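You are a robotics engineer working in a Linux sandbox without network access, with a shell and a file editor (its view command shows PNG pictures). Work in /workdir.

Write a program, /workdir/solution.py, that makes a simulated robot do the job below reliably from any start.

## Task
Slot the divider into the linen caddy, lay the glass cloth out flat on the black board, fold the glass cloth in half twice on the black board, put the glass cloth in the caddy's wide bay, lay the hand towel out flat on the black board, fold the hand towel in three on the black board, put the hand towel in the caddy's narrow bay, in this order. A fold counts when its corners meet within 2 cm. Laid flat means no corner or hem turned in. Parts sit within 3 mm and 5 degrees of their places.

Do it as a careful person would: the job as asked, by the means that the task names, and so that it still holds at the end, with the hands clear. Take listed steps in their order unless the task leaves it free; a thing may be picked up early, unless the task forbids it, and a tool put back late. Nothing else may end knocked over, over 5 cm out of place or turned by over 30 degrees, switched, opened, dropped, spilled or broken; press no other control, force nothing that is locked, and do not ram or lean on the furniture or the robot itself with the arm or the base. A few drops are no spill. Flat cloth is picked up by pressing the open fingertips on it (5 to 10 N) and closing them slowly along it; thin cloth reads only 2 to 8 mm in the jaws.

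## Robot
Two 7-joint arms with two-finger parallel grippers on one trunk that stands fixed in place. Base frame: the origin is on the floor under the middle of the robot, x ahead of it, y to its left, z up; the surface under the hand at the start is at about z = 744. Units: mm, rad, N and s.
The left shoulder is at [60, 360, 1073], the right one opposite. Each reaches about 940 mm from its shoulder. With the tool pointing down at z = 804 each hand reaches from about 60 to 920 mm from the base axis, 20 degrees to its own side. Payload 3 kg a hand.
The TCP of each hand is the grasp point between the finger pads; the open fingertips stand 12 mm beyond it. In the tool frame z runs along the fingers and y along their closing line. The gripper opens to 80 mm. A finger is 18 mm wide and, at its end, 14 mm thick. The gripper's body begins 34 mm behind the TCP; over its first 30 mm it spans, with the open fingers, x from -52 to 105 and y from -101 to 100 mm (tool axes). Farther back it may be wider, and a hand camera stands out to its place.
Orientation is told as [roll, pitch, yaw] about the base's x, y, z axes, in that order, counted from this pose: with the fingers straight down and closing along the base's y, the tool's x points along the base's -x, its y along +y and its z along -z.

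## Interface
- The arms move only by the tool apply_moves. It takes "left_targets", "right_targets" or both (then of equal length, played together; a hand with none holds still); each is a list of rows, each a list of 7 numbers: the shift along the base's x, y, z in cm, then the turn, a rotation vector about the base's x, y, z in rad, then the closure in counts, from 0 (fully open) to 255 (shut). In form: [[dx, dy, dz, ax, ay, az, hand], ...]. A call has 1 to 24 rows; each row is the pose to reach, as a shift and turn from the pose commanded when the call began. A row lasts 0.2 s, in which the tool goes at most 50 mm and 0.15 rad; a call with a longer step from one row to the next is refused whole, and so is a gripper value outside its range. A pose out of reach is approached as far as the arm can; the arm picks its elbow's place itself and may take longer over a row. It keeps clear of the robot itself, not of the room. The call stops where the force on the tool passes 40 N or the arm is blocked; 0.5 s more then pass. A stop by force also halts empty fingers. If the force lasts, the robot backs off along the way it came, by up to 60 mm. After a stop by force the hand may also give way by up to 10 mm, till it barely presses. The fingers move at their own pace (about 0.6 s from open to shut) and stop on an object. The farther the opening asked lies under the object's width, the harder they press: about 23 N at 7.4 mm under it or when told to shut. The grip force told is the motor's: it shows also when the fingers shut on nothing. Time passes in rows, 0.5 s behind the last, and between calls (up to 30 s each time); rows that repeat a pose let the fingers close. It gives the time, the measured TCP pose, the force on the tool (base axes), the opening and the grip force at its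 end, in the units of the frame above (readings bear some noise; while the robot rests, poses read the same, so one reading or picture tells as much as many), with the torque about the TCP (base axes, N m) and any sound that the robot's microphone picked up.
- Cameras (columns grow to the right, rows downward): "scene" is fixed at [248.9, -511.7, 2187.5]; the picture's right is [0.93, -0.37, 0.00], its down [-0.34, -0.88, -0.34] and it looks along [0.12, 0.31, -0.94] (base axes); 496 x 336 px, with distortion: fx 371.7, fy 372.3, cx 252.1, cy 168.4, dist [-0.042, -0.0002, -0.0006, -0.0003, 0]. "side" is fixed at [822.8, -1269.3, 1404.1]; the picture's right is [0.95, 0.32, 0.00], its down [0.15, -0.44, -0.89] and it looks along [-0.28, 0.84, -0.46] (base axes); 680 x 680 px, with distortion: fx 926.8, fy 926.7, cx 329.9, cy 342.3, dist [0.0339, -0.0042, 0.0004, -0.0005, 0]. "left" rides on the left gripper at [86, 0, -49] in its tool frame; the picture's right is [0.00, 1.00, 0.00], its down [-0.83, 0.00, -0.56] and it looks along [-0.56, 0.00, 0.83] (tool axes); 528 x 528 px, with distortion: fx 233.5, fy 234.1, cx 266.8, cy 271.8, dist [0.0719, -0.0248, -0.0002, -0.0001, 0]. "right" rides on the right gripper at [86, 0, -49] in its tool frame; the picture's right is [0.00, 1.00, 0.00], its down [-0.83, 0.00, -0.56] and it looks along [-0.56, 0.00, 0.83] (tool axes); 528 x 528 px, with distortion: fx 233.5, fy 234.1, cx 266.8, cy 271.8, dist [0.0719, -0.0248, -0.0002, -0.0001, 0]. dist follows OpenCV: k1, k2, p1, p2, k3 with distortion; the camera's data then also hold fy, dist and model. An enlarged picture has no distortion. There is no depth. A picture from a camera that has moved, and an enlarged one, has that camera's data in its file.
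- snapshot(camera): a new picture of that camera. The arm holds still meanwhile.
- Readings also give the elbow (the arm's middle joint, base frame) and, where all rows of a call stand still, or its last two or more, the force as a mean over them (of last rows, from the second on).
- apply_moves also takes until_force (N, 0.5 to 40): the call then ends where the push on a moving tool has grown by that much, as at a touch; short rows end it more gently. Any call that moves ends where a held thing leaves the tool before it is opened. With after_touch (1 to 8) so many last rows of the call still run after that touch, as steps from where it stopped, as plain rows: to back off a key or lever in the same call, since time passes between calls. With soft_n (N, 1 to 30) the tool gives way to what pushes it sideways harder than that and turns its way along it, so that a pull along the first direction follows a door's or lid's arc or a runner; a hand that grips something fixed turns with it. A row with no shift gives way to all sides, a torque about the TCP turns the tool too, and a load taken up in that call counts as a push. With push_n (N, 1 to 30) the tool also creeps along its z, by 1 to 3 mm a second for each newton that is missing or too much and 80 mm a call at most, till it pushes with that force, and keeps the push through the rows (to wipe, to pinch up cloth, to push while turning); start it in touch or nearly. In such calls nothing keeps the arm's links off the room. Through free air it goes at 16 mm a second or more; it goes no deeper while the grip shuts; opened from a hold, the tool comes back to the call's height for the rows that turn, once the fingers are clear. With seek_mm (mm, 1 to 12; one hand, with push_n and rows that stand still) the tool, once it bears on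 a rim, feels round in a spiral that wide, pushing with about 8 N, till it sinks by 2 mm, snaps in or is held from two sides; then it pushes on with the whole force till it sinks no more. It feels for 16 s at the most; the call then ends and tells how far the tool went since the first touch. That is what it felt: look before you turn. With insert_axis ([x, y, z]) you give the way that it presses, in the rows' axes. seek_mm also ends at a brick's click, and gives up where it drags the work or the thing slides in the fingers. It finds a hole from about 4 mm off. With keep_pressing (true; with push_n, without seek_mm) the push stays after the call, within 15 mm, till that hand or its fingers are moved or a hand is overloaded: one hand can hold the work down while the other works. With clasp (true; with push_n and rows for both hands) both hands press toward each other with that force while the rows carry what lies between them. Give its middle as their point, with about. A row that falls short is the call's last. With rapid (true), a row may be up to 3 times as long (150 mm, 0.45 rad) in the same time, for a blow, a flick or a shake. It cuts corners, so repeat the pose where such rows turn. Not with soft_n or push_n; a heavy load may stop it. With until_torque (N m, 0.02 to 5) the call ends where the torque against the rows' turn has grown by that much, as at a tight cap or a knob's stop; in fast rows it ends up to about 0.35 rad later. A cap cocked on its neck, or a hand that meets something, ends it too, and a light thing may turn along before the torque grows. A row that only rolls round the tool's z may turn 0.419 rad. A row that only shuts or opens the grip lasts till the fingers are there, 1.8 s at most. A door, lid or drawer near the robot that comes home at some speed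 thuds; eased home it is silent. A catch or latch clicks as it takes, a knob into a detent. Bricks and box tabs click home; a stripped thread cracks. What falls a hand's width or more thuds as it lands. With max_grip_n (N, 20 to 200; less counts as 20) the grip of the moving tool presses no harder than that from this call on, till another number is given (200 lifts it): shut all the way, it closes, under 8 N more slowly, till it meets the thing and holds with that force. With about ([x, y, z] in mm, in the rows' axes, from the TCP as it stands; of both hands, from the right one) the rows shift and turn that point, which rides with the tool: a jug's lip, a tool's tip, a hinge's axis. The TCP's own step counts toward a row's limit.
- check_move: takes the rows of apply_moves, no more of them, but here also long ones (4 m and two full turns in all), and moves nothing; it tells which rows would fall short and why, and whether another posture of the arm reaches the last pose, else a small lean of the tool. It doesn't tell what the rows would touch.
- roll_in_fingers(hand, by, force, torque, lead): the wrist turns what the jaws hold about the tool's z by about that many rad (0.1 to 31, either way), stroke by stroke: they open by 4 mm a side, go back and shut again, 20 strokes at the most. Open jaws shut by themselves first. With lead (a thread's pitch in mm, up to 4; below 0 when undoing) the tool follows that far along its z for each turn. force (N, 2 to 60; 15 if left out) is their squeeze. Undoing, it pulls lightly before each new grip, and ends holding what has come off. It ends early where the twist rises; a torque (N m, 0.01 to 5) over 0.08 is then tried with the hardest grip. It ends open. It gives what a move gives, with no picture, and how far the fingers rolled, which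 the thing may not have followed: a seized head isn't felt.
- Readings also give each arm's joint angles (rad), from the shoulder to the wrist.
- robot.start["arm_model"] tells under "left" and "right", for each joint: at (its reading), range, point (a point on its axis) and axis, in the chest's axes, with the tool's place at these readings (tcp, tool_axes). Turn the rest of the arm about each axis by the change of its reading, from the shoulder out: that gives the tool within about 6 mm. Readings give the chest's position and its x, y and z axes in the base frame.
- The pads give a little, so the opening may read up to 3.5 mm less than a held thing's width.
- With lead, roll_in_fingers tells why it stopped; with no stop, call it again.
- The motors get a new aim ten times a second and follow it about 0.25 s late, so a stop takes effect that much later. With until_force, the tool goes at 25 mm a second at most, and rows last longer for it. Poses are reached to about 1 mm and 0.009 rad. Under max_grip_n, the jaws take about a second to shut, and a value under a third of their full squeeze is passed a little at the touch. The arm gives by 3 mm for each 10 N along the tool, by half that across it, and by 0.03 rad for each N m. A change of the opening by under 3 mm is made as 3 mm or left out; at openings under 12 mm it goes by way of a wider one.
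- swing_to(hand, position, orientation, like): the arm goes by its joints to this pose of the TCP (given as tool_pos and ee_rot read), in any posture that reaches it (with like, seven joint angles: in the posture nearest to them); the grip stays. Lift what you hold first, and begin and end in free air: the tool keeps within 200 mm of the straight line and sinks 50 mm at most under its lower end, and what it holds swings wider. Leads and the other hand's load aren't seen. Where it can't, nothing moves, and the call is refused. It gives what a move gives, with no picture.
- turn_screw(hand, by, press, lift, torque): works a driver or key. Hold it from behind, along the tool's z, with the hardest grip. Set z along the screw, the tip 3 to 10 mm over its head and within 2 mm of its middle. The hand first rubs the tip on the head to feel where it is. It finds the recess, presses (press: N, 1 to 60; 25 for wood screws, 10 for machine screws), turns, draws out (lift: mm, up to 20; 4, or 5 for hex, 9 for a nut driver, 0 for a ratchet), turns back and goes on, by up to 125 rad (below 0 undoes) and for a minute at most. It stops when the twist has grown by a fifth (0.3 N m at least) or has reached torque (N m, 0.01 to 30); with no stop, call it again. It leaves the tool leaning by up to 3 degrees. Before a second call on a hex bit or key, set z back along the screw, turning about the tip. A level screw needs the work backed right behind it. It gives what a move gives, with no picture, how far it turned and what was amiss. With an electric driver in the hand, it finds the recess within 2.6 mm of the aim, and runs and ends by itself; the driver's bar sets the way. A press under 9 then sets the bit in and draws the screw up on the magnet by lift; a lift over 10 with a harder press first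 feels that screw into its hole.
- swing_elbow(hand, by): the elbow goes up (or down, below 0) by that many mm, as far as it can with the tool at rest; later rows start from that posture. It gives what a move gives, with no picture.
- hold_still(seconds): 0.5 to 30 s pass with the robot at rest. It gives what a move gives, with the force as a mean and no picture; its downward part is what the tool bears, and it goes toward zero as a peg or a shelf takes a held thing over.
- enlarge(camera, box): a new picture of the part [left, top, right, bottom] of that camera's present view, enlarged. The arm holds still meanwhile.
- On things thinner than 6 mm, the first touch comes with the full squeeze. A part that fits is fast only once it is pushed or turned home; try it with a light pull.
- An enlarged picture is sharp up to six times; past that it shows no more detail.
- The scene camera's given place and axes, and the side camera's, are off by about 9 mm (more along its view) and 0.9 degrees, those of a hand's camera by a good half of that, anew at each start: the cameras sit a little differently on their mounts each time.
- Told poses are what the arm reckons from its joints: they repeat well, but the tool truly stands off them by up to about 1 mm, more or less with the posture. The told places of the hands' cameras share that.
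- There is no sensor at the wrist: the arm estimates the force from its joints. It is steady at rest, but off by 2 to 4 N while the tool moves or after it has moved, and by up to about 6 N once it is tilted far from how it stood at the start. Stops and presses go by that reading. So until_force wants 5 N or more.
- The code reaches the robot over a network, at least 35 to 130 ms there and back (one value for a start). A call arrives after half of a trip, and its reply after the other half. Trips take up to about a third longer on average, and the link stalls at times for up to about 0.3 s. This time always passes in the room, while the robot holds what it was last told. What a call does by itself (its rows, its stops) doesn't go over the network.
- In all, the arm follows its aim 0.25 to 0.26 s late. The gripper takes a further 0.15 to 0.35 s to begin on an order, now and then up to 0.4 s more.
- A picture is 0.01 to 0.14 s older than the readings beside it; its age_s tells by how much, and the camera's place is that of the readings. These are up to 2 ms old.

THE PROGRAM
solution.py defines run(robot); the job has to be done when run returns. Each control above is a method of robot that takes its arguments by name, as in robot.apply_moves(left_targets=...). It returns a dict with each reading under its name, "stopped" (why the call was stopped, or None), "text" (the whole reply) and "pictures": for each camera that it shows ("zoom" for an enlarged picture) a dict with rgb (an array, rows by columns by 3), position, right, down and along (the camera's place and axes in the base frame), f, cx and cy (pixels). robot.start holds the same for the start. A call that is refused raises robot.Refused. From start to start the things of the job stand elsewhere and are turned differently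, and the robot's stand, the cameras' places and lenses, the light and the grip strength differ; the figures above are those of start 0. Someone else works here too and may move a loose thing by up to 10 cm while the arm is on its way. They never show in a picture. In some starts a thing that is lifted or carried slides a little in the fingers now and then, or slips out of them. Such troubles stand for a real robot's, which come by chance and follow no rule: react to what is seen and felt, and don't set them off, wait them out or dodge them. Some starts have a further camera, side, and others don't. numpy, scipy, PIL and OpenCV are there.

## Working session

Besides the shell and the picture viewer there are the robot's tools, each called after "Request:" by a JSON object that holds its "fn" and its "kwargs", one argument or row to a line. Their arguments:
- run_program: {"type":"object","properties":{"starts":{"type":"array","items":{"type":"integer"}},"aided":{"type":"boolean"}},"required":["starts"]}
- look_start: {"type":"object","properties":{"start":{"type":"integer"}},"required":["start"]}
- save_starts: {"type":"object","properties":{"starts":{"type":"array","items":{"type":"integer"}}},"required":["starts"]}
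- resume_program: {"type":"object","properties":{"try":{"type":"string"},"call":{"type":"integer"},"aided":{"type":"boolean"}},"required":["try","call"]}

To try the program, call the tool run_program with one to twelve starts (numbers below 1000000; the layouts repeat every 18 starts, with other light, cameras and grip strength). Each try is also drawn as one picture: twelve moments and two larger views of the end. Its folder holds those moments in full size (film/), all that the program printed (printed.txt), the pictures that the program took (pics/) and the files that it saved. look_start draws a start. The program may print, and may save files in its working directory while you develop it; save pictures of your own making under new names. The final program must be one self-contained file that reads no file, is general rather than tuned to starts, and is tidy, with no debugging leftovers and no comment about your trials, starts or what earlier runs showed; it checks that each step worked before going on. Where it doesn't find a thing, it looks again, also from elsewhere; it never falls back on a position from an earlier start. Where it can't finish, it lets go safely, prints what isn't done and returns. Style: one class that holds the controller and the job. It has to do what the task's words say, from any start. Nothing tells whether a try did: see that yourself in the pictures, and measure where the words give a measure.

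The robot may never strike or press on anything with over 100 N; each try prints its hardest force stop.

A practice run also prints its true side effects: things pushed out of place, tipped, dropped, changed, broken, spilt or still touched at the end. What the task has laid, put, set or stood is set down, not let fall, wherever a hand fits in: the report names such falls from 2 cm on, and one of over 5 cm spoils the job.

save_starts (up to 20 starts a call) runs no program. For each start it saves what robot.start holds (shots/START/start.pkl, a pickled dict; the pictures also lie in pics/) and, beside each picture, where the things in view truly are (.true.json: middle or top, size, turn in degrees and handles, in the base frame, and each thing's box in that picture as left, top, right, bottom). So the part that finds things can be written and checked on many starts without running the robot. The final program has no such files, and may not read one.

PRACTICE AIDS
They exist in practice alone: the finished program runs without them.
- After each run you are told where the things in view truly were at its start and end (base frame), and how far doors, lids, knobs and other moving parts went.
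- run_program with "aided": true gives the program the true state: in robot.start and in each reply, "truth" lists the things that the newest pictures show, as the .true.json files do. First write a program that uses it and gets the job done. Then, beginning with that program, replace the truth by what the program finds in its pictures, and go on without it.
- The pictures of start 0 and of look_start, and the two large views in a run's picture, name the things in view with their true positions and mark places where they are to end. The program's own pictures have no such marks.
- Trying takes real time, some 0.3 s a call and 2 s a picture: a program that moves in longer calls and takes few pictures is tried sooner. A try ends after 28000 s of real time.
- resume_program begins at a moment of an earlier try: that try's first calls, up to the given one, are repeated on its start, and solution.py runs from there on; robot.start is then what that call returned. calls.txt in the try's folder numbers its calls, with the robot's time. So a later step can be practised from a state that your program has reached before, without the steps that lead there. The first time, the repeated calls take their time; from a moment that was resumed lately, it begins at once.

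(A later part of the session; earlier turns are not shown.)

Request:
{"fn": "run_program", "kwargs": {
  "starts": [110,115,117,119,120,125,126,129,136,140,141,142],
  "aided": true
}}

```text
start 110: the program ran to its end; ended at 1255 s after 697 calls; force stops 4, the hardest at 40 N; side effects: linen glass cloth is still touched; picture: runs/103_start110/film.png
truly, at the start (base frame, mm): divider middle [679.0, -410.0, 766.0], turned 25.0 degrees; glass cloth middle [446.0, 412.0, 773.0], its own corners [[464.0, 391.0, 746.0], [438.0, 306.0, 741.0], [524.0, 419.0, 741.0], [400.0, 519.0, 741.0]], 14% lying open; black board top [525.0, 28.0, 744.0], turned -90.0 degrees; caddy's wide bay top [430.0, -486.0, 746.0], turned -90.0 degrees; hand towel middle [697.0, 413.0, 762.0], its own corners [[724.0, 406.0, 743.0], [745.0, 325.0, 776.0], [770.0, 378.0, 763.0], [723.0, 533.0, 746.0]], 29% lying open; caddy's narrow bay top [430.0, -301.0, 746.0], turned -90.0 degrees
truly, at the end (base frame, mm): divider middle [436.0, -401.0, 772.0], turned 86.0 degrees; glass cloth middle [512.0, 32.0, 748.0], its own corners [[698.0, 173.0, 744.0], [441.0, 209.0, 754.0], [328.0, -147.0, 756.0], [594.0, -167.0, 770.0]], 77% lying open; black board top [525.0, 28.0, 744.0], turned -90.0 degrees; caddy's wide bay top [428.0, -506.0, 746.0], turned -94.0 degrees; hand towel middle [699.0, 411.0, 759.0], its own corners [[727.0, 403.0, 743.0], [751.0, 319.0, 774.0], [777.0, 366.0, 760.0], [717.0, 547.0, 749.0]], 30% lying open; caddy's narrow bay top [441.0, -321.0, 746.0], turned -94.0 degrees

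start 115: the program ran to its end; ended at 1311 s after 735 calls; force stops 3, the hardest at 40 N; side effects: linen glass cloth is still touched; picture: runs/103_start115/film.png
truly, at the start (base frame, mm): divider middle [768.0, -356.0, 766.0], turned 17.0 degrees; glass cloth middle [519.0, 450.0, 771.0], its own corners [[531.0, 431.0, 741.0], [533.0, 340.0, 766.0], [580.0, 434.0, 741.0], [463.0, 534.0, 741.0]], 14% lying open; black board top [625.0, 28.0, 744.0], turned -90.0 degrees; caddy's wide bay top [530.0, -486.0, 746.0], turned -90.0 degrees; hand towel middle [798.0, 383.0, 759.0], its own corners [[817.0, 364.0, 743.0], [797.0, 275.0, 770.0], [845.0, 293.0, 744.0], [868.0, 515.0, 749.0]], 34% lying open; caddy's narrow bay top [530.0, -301.0, 746.0], turned -90.0 degrees; linen caddy middle [530.0, -405.0, 767.0], turned -90.0 degrees
truly, at the end (base frame, mm): divider middle [531.0, -380.0, 772.0], turned -90.0 degrees; glass cloth middle [742.0, -78.0, 757.0], its own corners [[653.0, 58.0, 769.0], [795.0, -119.0, 774.0], [689.0, -177.0, 764.0], [653.0, 35.0, 768.0]], 22% lying open; black board top [625.0, 28.0, 744.0], turned -90.0 degrees; caddy's wide bay top [530.0, -485.0, 746.0], turned -90.0 degrees; hand towel middle [798.0, 383.0, 759.0], its own corners [[817.0, 364.0, 743.0], [797.0, 275.0, 770.0], [845.0, 293.0, 744.0], [868.0, 515.0, 749.0]], 34% lying open; caddy's narrow bay top [530.0, -300.0, 746.0], turned -90.0 degrees; linen caddy middle [530.0, -404.0, 767.0], turned -90.0 degrees

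start 117: the program ran to its end; ended at 1379 s after 745 calls; force stops 3, the hardest at 40 N; side effects: linen hand towel is still touched; picture: runs/103_start117/film.png
truly, at the start (base frame, mm): divider middle [741.0, -730.0, 766.0], turned 18.0 degrees; glass cloth middle [471.0, 39.0, 774.0], its own corners [[492.0, 18.0, 741.0], [493.0, -75.0, 757.0], [534.0, 0.0, 755.0], [405.0, 177.0, 741.0]], 16% lying open; black board top [575.0, -322.0, 744.0], turned -90.0 degrees; caddy's wide bay top [480.0, -836.0, 746.0], turned -90.0 degrees; hand towel middle [689.0, 57.0, 761.0], its own corners [[715.0, 52.0, 743.0], [744.0, -43.0, 765.0], [772.0, 33.0, 761.0], [710.0, 181.0, 746.0]], 31% lying open; caddy's narrow bay top [480.0, -651.0, 746.0], turned -90.0 degrees; linen caddy middle [480.0, -755.0, 767.0], turned -90.0 degrees
truly, at the end (base frame, mm): divider middle [482.0, -731.0, 772.0], turned 90.0 degrees; glass cloth middle [457.0, -833.0, 751.0], its own corners [[357.0, -905.0, 747.0], [353.0, -900.0, 759.0], [348.0, -903.0, 748.0], [357.0, -906.0, 748.0]], 25% lying open; black board top [575.0, -322.0, 744.0], turned -90.0 degrees; caddy's wide bay top [481.0, -836.0, 746.0], turned -90.0 degrees; hand towel middle [252.0, -301.0, 945.0], its own corners [[272.0, -373.0, 805.0], [278.0, -511.0, 1002.0], [252.0, -211.0, 844.0], [204.0, -113.0, 973.0]], 20% lying open; caddy's narrow bay top [481.0, -651.0, 746.0], turned -90.0 degrees; linen caddy middle [481.0, -755.0, 767.0], turned -90.0 degrees

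start 119: the program ran to its end; ended at 767 s after 430 calls; force stops 0; side effects: none; picture: runs/103_start119/film.png
truly, at the start (base frame, mm): divider middle [748.0, -722.0, 766.0], turned 17.0 degrees; glass cloth middle [508.0, 113.0, 769.0], its own corners [[512.0, 101.0, 741.0], [471.0, 9.0, 741.0], [546.0, 84.0, 741.0], [510.0, 274.0, 741.0]], 17% lying open; black board top [625.0, -272.0, 744.0], turned -90.0 degrees; caddy's wide bay top [530.0, -786.0, 746.0], turned -90.0 degrees; hand towel middle [790.0, 129.0, 760.0], its own corners [[820.0, 116.0, 743.0], [784.0, 12.0, 748.0], [844.0, 64.0, 765.0], [846.0, 263.0, 749.0]], 33% lying open; caddy's narrow bay top [530.0, -601.0, 746.0], turned -90.0 degrees; linen caddy middle [530.0, -705.0, 767.0], turned -90.0 degrees
truly, at the end (base frame, mm): divider middle [530.0, -681.0, 772.0], turned -90.0 degrees; glass cloth middle [504.0, -780.0, 752.0], its own corners [[408.0, -848.0, 760.0], [400.0, -822.0, 747.0], [399.0, -839.0, 747.0], [399.0, -850.0, 756.0]], 25% lying open; black board top [625.0, -272.0, 744.0], turned -90.0 degrees; caddy's wide bay top [529.0, -785.0, 746.0], turned -90.0 degrees; hand towel middle [525.0, -591.0, 757.0], its own corners [[415.0, -533.0, 764.0], [650.0, -560.0, 757.0], [628.0, -659.0, 768.0], [405.0, -638.0, 770.0]], 33% lying open; caddy's narrow bay top [530.0, -600.0, 746.0], turned -90.0 degrees; linen caddy middle [530.0, -704.0, 767.0], turned -90.0 degrees

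start 120: the program ran to its end; ended at 1082 s after 615 calls; force stops 2, the hardest at 40 N; side effects: none; picture: runs/103_start120/film.png
truly, at the start (base frame, mm): divider middle [705.0, -406.0, 766.0], turned 17.0 degrees; glass cloth middle [414.0, 381.0, 768.0], its own corners [[434.0, 350.0, 741.0], [419.0, 260.0, 760.0], [463.0, 356.0, 748.0], [398.0, 530.0, 742.0]], 15% lying open; black board top [575.0, -22.0, 744.0], turned -90.0 degrees; caddy's wide bay top [480.0, -536.0, 746.0], turned -90.0 degrees; hand towel middle [704.0, 357.0, 762.0], its own corners [[733.0, 353.0, 743.0], [758.0, 263.0, 772.0], [783.0, 341.0, 761.0], [714.0, 493.0, 748.0]], 32% lying open; caddy's narrow bay top [480.0, -351.0, 746.0], turned -90.0 degrees
truly, at the end (base frame, mm): divider middle [482.0, -433.0, 772.0], turned -90.0 degrees; glass cloth middle [508.0, -539.0, 753.0], its own corners [[605.0, -495.0, 747.0], [618.0, -475.0, 756.0], [606.0, -464.0, 747.0], [598.0, -462.0, 747.0]], 26% lying open; black board top [575.0, -22.0, 744.0], turned -90.0 degrees; caddy's wide bay top [481.0, -536.0, 746.0], turned -90.0 degrees; hand towel middle [495.0, -358.0, 756.0], its own corners [[386.0, -300.0, 757.0], [623.0, -332.0, 761.0], [604.0, -424.0, 781.0], [368.0, -391.0, 763.0]], 34% lying open; caddy's narrow bay top [481.0, -351.0, 746.0], turned -90.0 degrees; linen caddy middle [481.0, -455.0, 767.0], turned -90.0 degrees

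start 125: the program ran to its end; ended at 1250 s after 658 calls; force stops 4, the hardest at 40 N; side effects: linen hand towel is still touched; picture: runs/103_start125/film.png
truly, at the start (base frame, mm): divider middle [849.0, -407.0, 766.0], turned -7.0 degrees; glass cloth middle [556.0, 329.0, 770.0], its own corners [[572.0, 299.0, 741.0], [550.0, 217.0, 743.0], [612.0, 276.0, 753.0], [519.0, 476.0, 741.0]], 15% lying open; black board top [675.0, -22.0, 744.0], turned -90.0 degrees; caddy's wide bay top [580.0, -536.0, 746.0], turned -90.0 degrees; hand towel middle [780.0, 317.0, 762.0], its own corners [[804.0, 306.0, 743.0], [796.0, 213.0, 771.0], [834.0, 250.0, 761.0], [828.0, 444.0, 748.0]], 31% lying open; caddy's narrow bay top [580.0, -351.0, 746.0], turned -90.0 degrees; linen caddy middle [580.0, -455.0, 767.0], turned -90.0 degrees
truly, at the end (base frame, mm): divider middle [581.0, -432.0, 772.0], turned -90.0 degrees; glass cloth middle [549.0, -535.0, 753.0], its own corners [[474.0, -594.0, 747.0], [450.0, -611.0, 747.0], [452.0, -599.0, 768.0], [469.0, -589.0, 747.0]], 24% lying open; black board top [675.0, -22.0, 744.0], turned -90.0 degrees; caddy's wide bay top [580.0, -536.0, 746.0], turned -90.0 degrees; hand towel middle [567.0, -3.0, 749.0], its own corners [[459.0, 9.0, 779.0], [698.0, 52.0, 750.0], [697.0, -148.0, 747.0], [465.0, -156.0, 763.0]], 75% lying open; caddy's narrow bay top [580.0, -351.0, 746.0], turned -90.0 degrees; linen caddy middle [580.0, -455.0, 767.0], turned -90.0 degrees

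start 126: the program ran to its end; ended at 800 s after 439 calls; force stops 1, the hardest at 40 N; side effects: none; picture: runs/103_start126/film.png
truly, at the start (base frame, mm): divider middle [644.0, -396.0, 766.0], turned 7.0 degrees; glass cloth middle [469.0, 423.0, 774.0], its own corners [[475.0, 414.0, 741.0], [467.0, 313.0, 750.0], [531.0, 410.0, 741.0], [395.0, 489.0, 741.0]], 13% lying open; black board top [525.0, 28.0, 744.0], turned -90.0 degrees; caddy's wide bay top [430.0, -486.0, 746.0], turned -90.0 degrees; hand towel middle [700.0, 366.0, 762.0], its own corners [[729.0, 361.0, 743.0], [747.0, 269.0, 770.0], [781.0, 346.0, 762.0], [716.0, 499.0, 747.0]], 31% lying open; caddy's narrow bay top [430.0, -301.0, 746.0], turned -90.0 degrees; linen caddy middle [430.0, -405.0, 767.0], turned -90.0 degrees
truly, at the end (base frame, mm): divider middle [430.0, -381.0, 772.0], turned -90.0 degrees; glass cloth middle [468.0, -482.0, 753.0], its own corners [[573.0, -416.0, 759.0], [553.0, -418.0, 747.0], [556.0, -415.0, 747.0], [568.0, -414.0, 762.0]], 25% lying open; black board top [525.0, 28.0, 744.0], turned -90.0 degrees; caddy's wide bay top [430.0, -485.0, 746.0], turned -90.0 degrees; hand towel middle [432.0, -292.0, 756.0], its own corners [[326.0, -356.0, 767.0], [557.0, -335.0, 774.0], [546.0, -235.0, 762.0], [309.0, -256.0, 756.0]], 34% lying open; caddy's narrow bay top [429.0, -300.0, 746.0], turned -90.0 degrees; linen caddy middle [430.0, -404.0, 767.0], turned -90.0 degrees

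start 129: the program ran to its end; ended at 1328 s after 687 calls; force stops 3, the hardest at 40 N; side effects: none; picture: runs/103_start129/film.png
truly, at the start (base frame, mm): divider middle [766.0, -662.0, 766.0], turned 17.0 degrees; glass cloth middle [536.0, 72.0, 767.0], its own corners [[537.0, 55.0, 741.0], [525.0, -35.0, 741.0], [593.0, 70.0, 741.0], [522.0, 232.0, 741.0]], 22% lying open; black board top [625.0, -272.0, 744.0], turned -90.0 degrees; caddy's wide bay top [530.0, -786.0, 746.0], turned -90.0 degrees; hand towel middle [787.0, 94.0, 760.0], its own corners [[818.0, 95.0, 743.0], [868.0, 21.0, 772.0], [872.0, 62.0, 761.0], [744.0, 236.0, 749.0]], 31% lying open; caddy's narrow bay top [530.0, -601.0, 746.0], turned -90.0 degrees; linen caddy middle [530.0, -705.0, 767.0], turned -90.0 degrees
truly, at the end (base frame, mm): divider middle [530.0, -681.0, 772.0], turned 90.0 degrees; glass cloth middle [735.0, -297.0, 756.0], its own corners [[571.0, -322.0, 766.0], [598.0, -129.0, 745.0], [871.0, -359.0, 745.0], [932.0, -426.0, 741.0]], 41% lying open; black board top [625.0, -272.0, 744.0], turned -90.0 degrees; caddy's wide bay top [529.0, -785.0, 746.0], turned -90.0 degrees; hand towel middle [554.0, 41.0, 754.0], its own corners [[639.0, -30.0, 744.0], [493.0, -94.0, 747.0], [647.0, 87.0, 743.0], [499.0, 67.0, 743.0]], 40% lying open; caddy's narrow bay top [530.0, -600.0, 746.0], turned -90.0 degrees

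start 136: the program ran to its end; ended at 1337 s after 764 calls; force stops 5, the hardest at 40 N; side effects: linen glass cloth is still touched; picture: runs/103_start136/film.png
truly, at the start (base frame, mm): divider middle [689.0, -471.0, 766.0], turned 0.0 degrees; glass cloth middle [434.0, 329.0, 771.0], its own corners [[458.0, 302.0, 741.0], [445.0, 220.0, 763.0], [493.0, 317.0, 741.0], [393.0, 435.0, 741.0]], 13% lying open; black board top [525.0, -72.0, 744.0], turned -90.0 degrees; caddy's wide bay top [430.0, -586.0, 746.0], turned -90.0 degrees; hand towel middle [696.0, 296.0, 757.0], its own corners [[728.0, 293.0, 743.0], [760.0, 194.0, 759.0], [804.0, 276.0, 756.0], [662.0, 448.0, 748.0]], 36% lying open; caddy's narrow bay top [430.0, -401.0, 746.0], turned -90.0 degrees; linen caddy middle [430.0, -505.0, 767.0], turned -90.0 degrees
truly, at the end (base frame, mm): divider middle [431.0, -482.0, 772.0], turned -90.0 degrees; glass cloth middle [545.0, -50.0, 747.0], its own corners [[658.0, -203.0, 745.0], [639.0, 110.0, 745.0], [628.0, 105.0, 776.0], [649.0, -193.0, 771.0]], 50% lying open; black board top [525.0, -72.0, 744.0], turned -90.0 degrees; caddy's wide bay top [431.0, -586.0, 746.0], turned -90.0 degrees; hand towel middle [696.0, 296.0, 757.0], its own corners [[728.0, 293.0, 743.0], [760.0, 194.0, 759.0], [804.0, 276.0, 756.0], [662.0, 448.0, 748.0]], 36% lying open; linen caddy middle [431.0, -505.0, 767.0], turned -90.0 degrees

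start 140: the program ran to its end; ended at 1357 s after 720 calls; force stops 1, the hardest at 40 N; side effects: none; picture: runs/103_start140/film.png
truly, at the start (base frame, mm): divider middle [633.0, -755.0, 766.0], turned -12.0 degrees; glass cloth middle [349.0, 2.0, 770.0], its own corners [[364.0, -18.0, 741.0], [325.0, -104.0, 746.0], [396.0, -36.0, 748.0], [324.0, 135.0, 741.0]], 14% lying open; black board top [525.0, -372.0, 744.0], turned -90.0 degrees; caddy's wide bay top [430.0, -886.0, 746.0], turned -90.0 degrees; hand towel middle [681.0, 52.0, 761.0], its own corners [[706.0, 40.0, 743.0], [715.0, -52.0, 774.0], [757.0, 6.0, 755.0], [732.0, 156.0, 743.0]], 29% lying open; caddy's narrow bay top [430.0, -701.0, 746.0], turned -90.0 degrees; linen caddy middle [430.0, -805.0, 767.0], turned -90.0 degrees
truly, at the end (base frame, mm): divider middle [430.0, -781.0, 772.0], turned -90.0 degrees; glass cloth middle [414.0, -884.0, 753.0], its own corners [[316.0, -956.0, 747.0], [317.0, -958.0, 748.0], [310.0, -950.0, 757.0], [316.0, -943.0, 747.0]], 24% lying open; black board top [525.0, -372.0, 744.0], turned -90.0 degrees; caddy's wide bay top [429.0, -885.0, 746.0], turned -90.0 degrees; hand towel middle [450.0, -703.0, 755.0], its own corners [[333.0, -651.0, 757.0], [573.0, -669.0, 756.0], [572.0, -753.0, 764.0], [331.0, -748.0, 767.0]], 35% lying open; caddy's narrow bay top [430.0, -700.0, 746.0], turned -90.0 degrees; linen caddy middle [429.0, -804.0, 767.0], turned -90.0 degrees

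start 141: the program ran to its end; ended at 1382 s after 769 calls; force stops 3, the hardest at 50 N; side effects: linen hand towel is still touched; picture: runs/103_start141/film.png
truly, at the start (base frame, mm): divider middle [805.0, -633.0, 766.0], turned -20.0 degrees; glass cloth middle [531.0, 175.0, 768.0], its own corners [[546.0, 149.0, 741.0], [544.0, 69.0, 761.0], [598.0, 175.0, 741.0], [450.0, 274.0, 741.0]], 14% lying open; black board top [625.0, -222.0, 744.0], turned -90.0 degrees; caddy's wide bay top [530.0, -736.0, 746.0], turned -90.0 degrees; hand towel middle [808.0, 131.0, 761.0], its own corners [[830.0, 114.0, 743.0], [801.0, 19.0, 768.0], [858.0, 46.0, 752.0], [887.0, 229.0, 749.0]], 30% lying open; caddy's narrow bay top [530.0, -551.0, 746.0], turned -90.0 degrees; linen caddy middle [530.0, -655.0, 767.0], turned -90.0 degrees
truly, at the end (base frame, mm): divider middle [531.0, -631.0, 772.0], turned -90.0 degrees; glass cloth middle [496.0, -730.0, 752.0], its own corners [[403.0, -807.0, 748.0], [415.0, -809.0, 749.0], [389.0, -783.0, 747.0], [417.0, -792.0, 747.0]], 26% lying open; black board top [625.0, -222.0, 744.0], turned -90.0 degrees; caddy's wide bay top [530.0, -735.0, 746.0], turned -90.0 degrees; hand towel middle [663.0, -164.0, 751.0], its own corners [[532.0, -30.0, 749.0], [517.0, -277.0, 747.0], [663.0, -281.0, 776.0], [673.0, -40.0, 784.0]], 69% lying open; caddy's narrow bay top [531.0, -550.0, 746.0], turned -90.0 degrees; linen caddy middle [531.0, -654.0, 767.0], turned -90.0 degrees

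start 142: the program ran to its end; ended at 737 s after 411 calls; force stops 3, the hardest at 40 N; side effects: none; picture: runs/103_start142/film.png
truly, at the start (base frame, mm): divider middle [708.0, -669.0, 766.0], turned -3.0 degrees; glass cloth middle [409.0, 71.0, 764.0], its own corners [[424.0, 48.0, 741.0], [439.0, -32.0, 768.0], [468.0, 49.0, 741.0], [388.0, 166.0, 741.0]], 14% lying open; black board top [525.0, -272.0, 744.0], turned -90.0 degrees; caddy's wide bay top [430.0, -786.0, 746.0], turned -90.0 degrees; hand towel middle [669.0, 137.0, 760.0], its own corners [[690.0, 123.0, 743.0], [689.0, 28.0, 772.0], [748.0, 72.0, 748.0], [715.0, 273.0, 749.0]], 32% lying open; caddy's narrow bay top [430.0, -601.0, 746.0], turned -90.0 degrees; linen caddy middle [430.0, -705.0, 767.0], turned -90.0 degrees
truly, at the end (base frame, mm): divider middle [430.0, -681.0, 772.0], turned -90.0 degrees; glass cloth middle [523.0, -277.0, 746.0], its own corners [[291.0, -140.0, 745.0], [323.0, -446.0, 745.0], [748.0, -415.0, 745.0], [718.0, -104.0, 747.0]], 98% lying open; black board top [525.0, -272.0, 744.0], turned -90.0 degrees; caddy's wide bay top [429.0, -785.0, 746.0], turned -90.0 degrees; hand towel middle [669.0, 137.0, 760.0], its own corners [[690.0, 123.0, 743.0], [689.0, 28.0, 772.0], [748.0, 72.0, 748.0], [715.0, 273.0, 749.0]], 32% lying open; caddy's narrow bay top [430.0, -600.0, 746.0], turned -90.0 degrees; linen caddy middle [430.0, -704.0, 767.0], turned -90.0 degrees
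Stopped because the glass cloth could not be folded and stowed. Not done: lay the glass cloth out flat; fold the glass cloth in half twice; put the glass cloth in the wide bay; lay the hand towel out flat; fold the hand towel in three; put the hand towel in the narrow bay.
```

```bash
cd /workdir; python3 sm.py '103*' | grep "^runs\| M \|TROUBLE\|END\|blocked" | cut -c1-330
```

```text
runs/103_start110 
  @306 M [[659,208,745],[714,-86,750],[731,-79,750],[614,186,745]]0.49 F2? slid 
  @316 M [[384,110,745],[685,74,749],[684,93,750],[393,66,745]]0.49 F2? P[Le z2 w4.6 Re z3 w3.3] 
  @346 M [[401,100,745],[395,93,757],[397,104,756],[412,56,745]]0.25 TROUBLE the glass cloth isnt folded true 
  @515 M [[704,158,745],[631,-108,746],[693,-128,751],[687,178,745]]0.52 TROUBLE the glass cloth isnt folded true 
  @694 0.77 EXC Traceback most recent call last: END 1255|3403
runs/103_start115 
  @116 M [[524,144,745],[560,-158,755],[553,-147,750],[546,163,745]]0.51 TROUBLE the glass cloth isnt folded true 
  @332 M [[438,166,747],[454,-126,749],[425,-130,760],[430,168,745]]0.49 TROUBLE the glass cloth isnt folded true 
  @660 M [[433,-137,745],[459,157,745],[447,161,752],[443,-133,758]]0.5 F2? slid 
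  @671 M [[700,-114,745],[406,-78,745],[402,-90,752],[695,-104,758]]0.51 F2? P[Le z3 w9.0 Re z3 w3.2] 
  @702 M [[684,-104,745],[664,-93,767],[683,-100,758],[685,-94,755]]0.26 P[Re z3 w7.8] DBG stowed {over: -6.77, wrinkled: 4503, area: 0.96, length: 1.06} [[393, -542, 747], [491, -453, 759], [410, -555, 752], [397, -548, 755]] 0.24 TROUBLE the glass cloth hasnt stayed folded 
  @727 0.24 P[Ra z10 w4.0] EXC Traceback most recent call last: END 1311|3424
runs/103_start117 
  @315 M [[420,-161,752],[471,-456,745],[466,-446,745],[443,-140,745]]0.51 TROUBLE the glass cloth isnt folded true 
  @474 M [[430,-451,745],[420,-139,745],[408,-149,753],[431,-451,755]]0.5 F2? slid 
  @484 M [[664,-369,745],[353,-329,745],[361,-342,754],[664,-369,755]]0.5 F2? !blocked SPLAY 2 P[Le z4 w6.5 Re z4 w3.2] 
  @514 M [[646,-376,745],[644,-365,762],[650,-378,752],[646,-377,750]]0.26 P[Re z3 w7.0] DBG stowed {over: -11.71, wrinkled: 750, area: 0.99, length: 1.05} [[357, -905, 747], [353, -900, 759], [348, -903, 748], [357, -906, 748]] 0.25 
  @631 M [[613,-151,747],[734,-368,749],[626,-419,755],[504,-211,756]]0.68 F2? P[Le z5 w3.6 Re z4 w2.7] 
  @660 M [[406,-275,766],[544,-473,761],[626,-416,765],[497,-212,757]]0.35 P[Re z8 w11.0] DBG stowed {over: 7.42, wrinkled: 2135, area: 1.0, length: 1.13} [[393, -718, 761], [622, -670, 769], [600, -588, 780], [369, -613, 755]] 0.32 TROUBLE the hand towel hasnt stayed folded 
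  @738 0.51 P[La z4 w5.1 Re z3 w2.9] EXC Traceback most recent call last: END 1379|3403
runs/103_start119 !slip slid !slip  
  @208 M [[451,-99,745],[461,-410,745],[463,-417,748],[445,-110,745]]0.51 F2? slid 
  @218 M [[398,-282,745],[709,-322,745],[717,-321,748],[409,-291,745]]0.51 F2? P[Le z2 w10.1 Re z3 w1.8] 
  @234 M [[386,-279,745],[696,-320,745],[705,-317,749],[393,-292,745]]0.51 F2? P[Le z2 w7.6 Re z3 w4.0] 
  @262 M [[688,-309,756],[677,-319,745],[687,-316,747],[691,-318,757]]0.26 P[Re z4 w8.6] DBG stowed {over: -8.32, wrinkled: 540, area: 0.99, length: 1.04} [[408, -848, 760], [400, -822, 747], [399, -839, 747], [399, -850, 756]] 0.25 
  @380 M [[557,-155,754],[647,-381,760],[768,-339,747],[678,-107,747]]0.69 F2? P[Le z3 w4.0 Re z4 w4.0] 
  @409 M [[557,-153,753],[647,-381,762],[553,-416,765],[454,-198,769]]0.35 P[Re z8 w11.2] DBG stowed {over: 0.99, wrinkled: 529, area: 0.95, length: 1.01} [[415, -533, 764], [650, -560, 757], [628, -659, 768], [405, -638, 770]] 0.33 END 767|1771
runs/103_start120 !slip !slip slid  !slip  !slip slid  
  @275 M [[688,-149,745],[654,162,751],[664,157,752],[690,-141,749]]0.5 TROUBLE the glass cloth isnt folded true 
  @392 M [[702,141,747],[714,-170,745],[710,-169,749],[695,143,751]]0.51 F2? slid 
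  @400 M [[462,166,747],[729,5,745],[726,3,749],[457,160,751]]0.51 F2? P[Le z3 w3.9 Re z3 w6.8] 
  @429 M [[461,164,747],[469,151,768],[456,157,752],[457,158,750]]0.26 P[Re z3 w6.8] DBG stowed {over: -2.5, wrinkled: 364, area: 1.0, length: 1.03} [[605, -495, 747], [618, -475, 756], [606, -464, 747], [598, -462, 747]] 0.26 
  @565 M [[601,118,754],[614,-124,759],[739,-117,747],[718,130,747]]0.68 F2? P[Le z3 w3.1 Re z3 w2.6] 
  @593 M [[608,121,754],[625,-123,758],[522,-127,764],[510,118,767]]0.36 P[Re z10 w11.2] DBG stowed {over: 4.72, wrinkled: 784, area: 1.01, length: 1.06} [[386, -300, 757], [623, -332, 761], [604, -424, 781], [368, -391, 763]] 0.34 END 1082|2406
runs/103_start125 
  @316 M [[491,-189,745],[505,121,747],[490,106,748],[510,-193,745]]0.51 TROUBLE the glass cloth isnt folded true 
  @539 M [[483,-161,747],[503,143,764],[497,153,745],[482,-158,745]]0.51 F2? slid 
  @547 M [[445,85,747],[748,120,762],[757,127,745],[448,87,745]]0.51 F2? P[Le z3 w2.5 Re z3 w7.4] 
  @578 M [[461,91,746],[450,82,749],[470,90,756],[464,94,745]]0.27 P[Re z4 w8.7] DBG stowed {over: -13.99, wrinkled: 1210, area: 0.96, length: 1.01} [[474, -594, 747], [450, -611, 747], [452, -599, 768], [469, -589, 747]] 0.24 
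  @650 0.81 P[Le z5 w4.3 Re z4 w2.5] laid244 EXC Traceback most recent call last: END 1250|3409
runs/103_start126 
  @180 M [[686,-118,745],[675,195,747],[682,194,749],[683,-100,747]]0.5 F2? slid 
  @190 M [[693,61,745],[382,118,747],[383,124,749],[675,62,747]]0.49 F2? P[Le z3 w4.8 Re z3 w5.0] 
  @222 M [[407,138,757],[403,126,745],[403,131,746],[404,129,758]]0.26 P[Re z4 w9.6] DBG stowed {over: -0.59, wrinkled: 136, area: 1.01, length: 1.02} [[573, -416, 759], [553, -418, 747], [556, -415, 747], [568, -414, 762]] 0.25 
  @387 M [[683,151,747],[691,-97,747],[569,-99,759],[559,145,757]]0.68 F2? P[Le z4 w3.6 Re z8 w3.6] 
  @416 M [[459,142,765],[473,-102,765],[572,-97,758],[561,148,756]]0.35 P[Re z9 w10.6] DBG stowed {over: -1.27, wrinkled: 684, area: 1.0, length: 1.07} [[326, -356, 767], [557, -335, 774], [546, -235, 762], [309, -256, 756]] 0.34 END 800|2162
runs/103_start129 
  @205 M [[386,-117,745],[473,-393,745],[430,-420,747],[385,-122,746]]0.5 F2? slid 
  @213 M [[394,-280,745],[681,-258,745],[700,-306,747],[399,-281,747]]0.45 TROUBLE the glass cloth isnt folded true 
  @285 M [[421,-97,745],[446,-393,747],[430,-395,747],[465,-108,747]]0.51 TROUBLE the glass cloth isnt folded true 
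  @556 M [[413,-85,745],[409,-396,745],[411,-397,753],[427,-90,765]]0.51 F2? slid 
  @564 M [[419,-156,745],[677,-321,745],[680,-319,753],[425,-163,759]]0.35 TROUBLE the glass cloth isnt folded true slid 
  @685 0.41 EXC Traceback most recent call last: END 1328|3400
runs/103_start136 
  @210 M [[719,-176,750],[687,128,745],[690,119,746],[703,-189,753]]0.51 F2? slid 
  @219 M [[705,-28,750],[433,113,745],[441,111,746],[707,-49,753]]0.51 F2? P[Le z3 w3.9 Re z3 w5.3] 
  @250 M [[446,102,752],[449,102,745],[456,98,745],[440,84,760]]0.26 P[Re z4 w7.3] DBG stowed {over: -3.15, wrinkled: 237, area: 1.08, length: 1.07} [[564, -510, 759], [548, -518, 747], [560, -522, 747], [556, -518, 769]] 0.27 TROUBLE the glass cloth hasnt stayed folded 
  @453 M [[681,113,757],[702,-192,759],[699,-205,745],[688,106,745]]0.51 F2? slid 
  @462 M [[436,107,758],[704,-42,759],[713,-51,745],[446,110,745]]0.51 F2? P[Le z7 w2.8 Re z3 w7.3] 
  @494 M [[456,104,749],[451,106,750],[458,100,757],[466,104,745]]0.26 TROUBLE the glass cloth isnt folded true 
  @747 0.98 (7,1,10,10,7,4,6,-26) FOLD1 P[Le z1 w2.0 Re z4 w1.7] EXC Traceback most recent call last: END 1337|3400
runs/103_start140 
  @215 M [[495,-555,747],[412,-268,759],[413,-257,746],[481,-556,747]]0.49 TROUBLE the glass cloth isnt folded true 
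  @349 0.96 (-13,3,-2,-5,1,1,9,-16) FOLD1 P[Le z2 w2.0 Re z3 w2.6] !blocked !blocked !blocked !blocked !blocked 
  @381 M [[393,-552,747],[320,-270,765],[308,-257,747],[386,-558,745]]0.49 F2? slid 
  @393 M [[664,-396,747],[373,-384,765],[356,-391,747],[668,-404,745]]0.49 F2? P[Le z3 w12.5 Re z4 w3.0] 
  @410 M [[653,-393,747],[360,-384,765],[352,-382,756],[655,-401,745]]0.48 F2? SPLAY 2 P[Le z4 w4.0 Re z5 w3.3] 
  @442 M [[646,-402,746],[649,-399,748],[642,-400,750],[643,-401,745]]0.26 P[Re z3 w8.2] DBG stowed {over: -15.73, wrinkled: 172, area: 0.95, length: 1.01} [[316, -956, 747], [317, -958, 748], [310, -951, 757], [316, -943, 747]] 0.24 
  @546 M [[574,-186,747],[612,-431,752],[493,-440,757],[451,-203,754]]0.68 F2? P[Le z3 w4.3 Re z4 w3.0] 
  @575 M [[339,-223,769],[385,-459,755],[482,-443,770],[445,-202,754]]0.34 P[Re z9 w9.9] DBG stowed {over: -0.06, wrinkled: 13, area: 1.04, length: 1.1} [[319, -767, 761], [545, -745, 749], [527, -643, 778], [290, -669, 754]] 0.35 TROUBLE the hand towel hasnt stayed folded 
  @664 M [[461,-260,754],[594,-463,757],[695,-398,751],[558,-190,750]]0.68 F2? P[Le z4 w2.6 Re z4 w2.6] SPLAY 0 SPLAY 0 SPLAY 0 
  @697 M [[460,-262,763],[598,-462,755],[520,-520,765],[377,-320,765]]0.36 P[Re z8 w14.2] DBG stowed {over: 1.12, wrinkled: 0, area: 1.01, length: 1.01} [[333, -651, 757], [573, -669, 756], [572, -753, 764], [331, -748, 767]] 0.35 END 1357|3373
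runs/103_start141 
  @263 M [[409,-327,753],[403,-21,751],[405,-16,748],[412,-326,745]]0.5 F2? slid 
  @273 M [[401,-41,753],[705,-32,751],[710,-33,748],[402,-44,745]]0.51 F2? P[Le z4 w2.6 Re z3 w2.6] 
  @302 M [[408,-49,747],[404,-56,748],[427,-42,755],[407,-54,745]]0.27 P[Re z4 w8.0] DBG stowed {over: -1.05, wrinkled: 355, area: 1.0, length: 1.05} [[403, -807, 748], [415, -809, 749], [389, -783, 747], [417, -792, 747]] 0.26 
  @441 M [[611,-283,755],[600,-40,755],[477,-48,751],[495,-296,748]]0.68 F2? P[Le z4 w2.6 Re z3 w2.6] 
  @468 M [[612,-283,755],[600,-40,755],[704,-38,766],[712,-283,761]]0.36 P[Re z9 w10.6] DBG stowed {over: 4.48, wrinkled: 890, area: 0.98, length: 1.08} [[651, -617, 770], [421, -583, 757], [472, -482, 759], [667, -526, 762]] 0.34 TROUBLE the hand towel hasnt stayed folded 
  @636 M [[542,-32,756],[543,-274,758],[418,-276,749],[422,-28,747]]0.67 F2? P[Le z4 w2.9 Re z4 w3.8] 
  @663 M [[545,-32,768],[551,-273,765],[655,-269,767],[643,-28,766]]0.34 TROUBLE the hand towel isnt folded true 
  @743 0.99 (-12,0,-0,6,5,3,3,-18) FOLD1 P[Le z3 w2.6 Re z4 w2.6] EXC Traceback most recent call last: END 1382|3407
runs/103_start142 
  @407 0.98 (8,9,6,4,9,5,6,-26) FOLD1 END 737|1714
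```

```bash
cd /workdir; ls runs | tail -14; tail -60 runs/103_start142/log.txt | cut -c1-260
```

```text
102_start123
102_start124
103_start110
103_start115
103_start117
103_start119
103_start120
103_start125
103_start126
103_start129
103_start136
103_start140
103_start141
103_start142
[312 584|1479] option 0.6753381960436866 [array([ 402.5, -477. ]), array([ 305. , -178.5])] 309.0 1.0008510023751667
[312 584|1479] DBG pair {} [[308, -178, 750], [403, -474, 745], [791, -369, 743], [719, -81, 747]] 0.92
[317 594|1494] felt {'left': (np.float64(0.9), np.float64(1.3)), 'right': (np.float64(2.3), np.float64(1.1))}
[318 595|1498] pinched [('left', True, np.float64(2.1462460842708424), 1.8, 38.9, np.float64(7.0)), ('right', True, np.float64(4.435911883784115), 1.8, 38.9, np.float64(6.7))]
[319 597|1502] lifted [1.8, 1.8]
[320 602|1517] DBG taut {} [[775, -63, 1181], [827, -360, 1170], [812, -383, 762], [768, -76, 762]] 0.07
[321 608|1535] laid Frame(middle=array([ 525. , -262.2]), yaw=np.float64(-2.9909614075097446), size=array([427., 309.])) [(1.8, np.float64(0.004)), (1.8, np.float64(0.0030000000000000005))]
[324 613|1546] DBG let go {'pic': array([496, 336])} [[290, -139, 745], [331, -438, 745], [750, -413, 745], [719, -102, 747]] 0.98
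[328 618|1555] pinned [(np.float64(2.202795869374768), array([-0.3, -0.6,  7. ])), (np.float64(1.804853633571497), array([-1.1, -0.6,  6.4]))]
[335 628|1571] flat? [7.2 9.2 5.5 4.4] 8.91034840335601 4.93725873169148 6.385014194116656 1.0317604945389558 -26.14126603607491
[335 628|1571] DBG look {} [[291, -140, 745], [323, -446, 745], [748, -415, 745], [718, -104, 747]] 0.98
[335 628|1571] first fold 0.16000000000000003
[337 633|1575] untwist right -185.3497451676868 [0.527, -0.799, -1.037, 3.03, -1.065, 0.846, -1.14]
[338 634|1576] untwisted [0.257, -0.578, -0.686, 3.033, -0.59, 0.677, -1.475]
[343 639|1584] flat? [7.2 8.8 4.7 3.9] 9.194863267358528 4.894664813797681 6.2637667540899695 1.029923694317134 -26.192731624639237
[343 639|1584] DBG look {} [[291, -140, 745], [323, -446, 745], [748, -415, 745], [718, -104, 747]] 0.98
[343 639|1584] first fold 0.16
[345 643|1589] untwist right -181.37836872143845 [0.52, -0.794, -1.019, 3.033, -1.058, 0.833, -1.126]
[346 645|1590] untwisted [0.234, -0.565, -0.641, 3.033, -0.546, 0.667, -1.484]
[351 650|1599] flat? [7.2 9.1 5.  4.1] 8.912429742484278 4.904992709942404 6.302882520372624 1.030763804659392 -25.70178466622508
[351 650|1599] DBG look {} [[291, -140, 745], [323, -446, 745], [748, -415, 745], [718, -104, 747]] 0.98
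[351 650|1599] first fold 0.16
[353 655|1603] untwist right -183.1774469863601 [0.527, -0.803, -1.028, 3.032, -1.072, 0.84, -1.122]
[354 656|1605] untwisted [0.253, -0.574, -0.668, 3.032, -0.578, 0.674, -1.468]
[359 661|1613] flat? [7.2 8.7 5.4 4.4] 8.492285324843806 4.916232278170855 6.29449029851742 1.032066092238205 -26.087127963865356
[359 661|1613] DBG look {} [[291, -140, 745], [323, -446, 745], [748, -415, 745], [718, -104, 747]] 0.98
[359 661|1613] first fold 0.16000000000000003
[361 666|1617] untwist right -181.77592189539098 [0.52, -0.792, -1.023, 3.032, -1.063, 0.838, -1.136]
[362 668|1620] untwisted [0.236, -0.574, -0.656, 3.037, -0.569, 0.67, -1.489]
[367 673|1628] flat? [7.  9.2 4.5 4.1] 8.989032090295268 4.717435093643217 6.14229438440718 1.0308613188798605 -25.88145259287873
[367 673|1628] DBG look {} [[291, -140, 745], [323, -446, 745], [748, -415, 745], [718, -104, 747]] 0.98
[367 673|1628] first fold 0.16
[369 678|1632] untwist right -183.45077000666817 [0.527, -0.798, -1.03, 3.032, -1.07, 0.841, -1.124]
[370 680|1634] untwisted [0.248, -0.567, -0.661, 3.03, -0.56, 0.675, -1.482]
[375 685|1643] flat? [7.8 9.1 5.7 4.4] 8.198611047547274 4.97173065526302 6.341842481613141 1.0331552130157111 -26.162770676974787
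[375 685|1643] DBG look {} [[291, -140, 745], [323, -446, 745], [748, -415, 745], [718, -104, 747]] 0.98
[375 685|1643] first fold 0.15999999999999995
[377 689|1647] untwist right -181.9444762392601 [0.52, -0.792, -1.026, 3.032, -1.059, 0.838, -1.133]
[378 691|1648] untwisted [0.237, -0.565, -0.654, 3.033, -0.562, 0.67, -1.484]
[383 694|1657] flat? [7.4 9.3 5.6 4.2] 8.29659028178196 4.894518698961705 6.114525099343954 1.032846217480539 -25.758983139217293
[383 694|1657] DBG look {} [[291, -140, 745], [323, -446, 745], [748, -415, 745], [718, -104, 747]] 0.98
[383 694|1657] first fold 0.16
[385 699|1662] untwist right -184.3267968264817 [0.524, -0.806, -1.023, 3.032, -1.058, 0.85, -1.127]
[386 700|1663] untwisted [0.244, -0.579, -0.658, 3.032, -0.564, 0.684, -1.477]
[391 706|1673] flat? [7.  8.8 5.  4. ] 8.694361560717425 4.8606302288382786 6.219983456498605 1.0303861446559202 -25.97084918337825
[391 706|1673] DBG look {} [[291, -140, 745], [323, -446, 745], [748, -415, 745], [718, -104, 747]] 0.98
[391 706|1673] first fold 0.16
[393 710|1677] untwist right -183.54447655764167 [0.525, -0.799, -1.026, 3.032, -1.061, 0.841, -1.126]
[394 711|1679] untwisted [0.262, -0.578, -0.677, 3.032, -0.581, 0.681, -1.461]
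[399 716|1688] flat? [7.5 9.1 5.3 4.5] 8.51395301540208 5.035789672615554 6.322335213715799 1.0324413255223437 -25.947896999926314
[399 716|1688] DBG look {} [[291, -140, 745], [323, -446, 745], [748, -415, 745], [718, -104, 747]] 0.98
[399 716|1688] first fold 0.15999999999999995
[401 721|1694] untwist right -180.58935706933252 [0.515, -0.787, -1.023, 3.032, -1.049, 0.831, -1.152]
[402 722|1696] untwisted [0.236, -0.562, -0.656, 3.033, -0.552, 0.667, -1.494]
[407 728|1704] flat? [7.5 9.2 5.5 4.4] 8.766827759823855 4.863506355356743 6.300382355587091 1.0324601072881188 -25.92362891346872
[407 728|1704] DBG look {} [[291, -140, 745], [323, -446, 745], [748, -415, 745], [718, -104, 747]] 0.98
[407 728|1705] first fold 0.16
[409 732|1709] untwist right -182.333922578059 [0.518, -0.796, -1.03, 3.032, -1.058, 0.836, -1.141]
[410 733|1711] untwisted [0.255, -0.571, -0.677, 3.03, -0.571, 0.677, -1.48]
[411 737|1714] END
```

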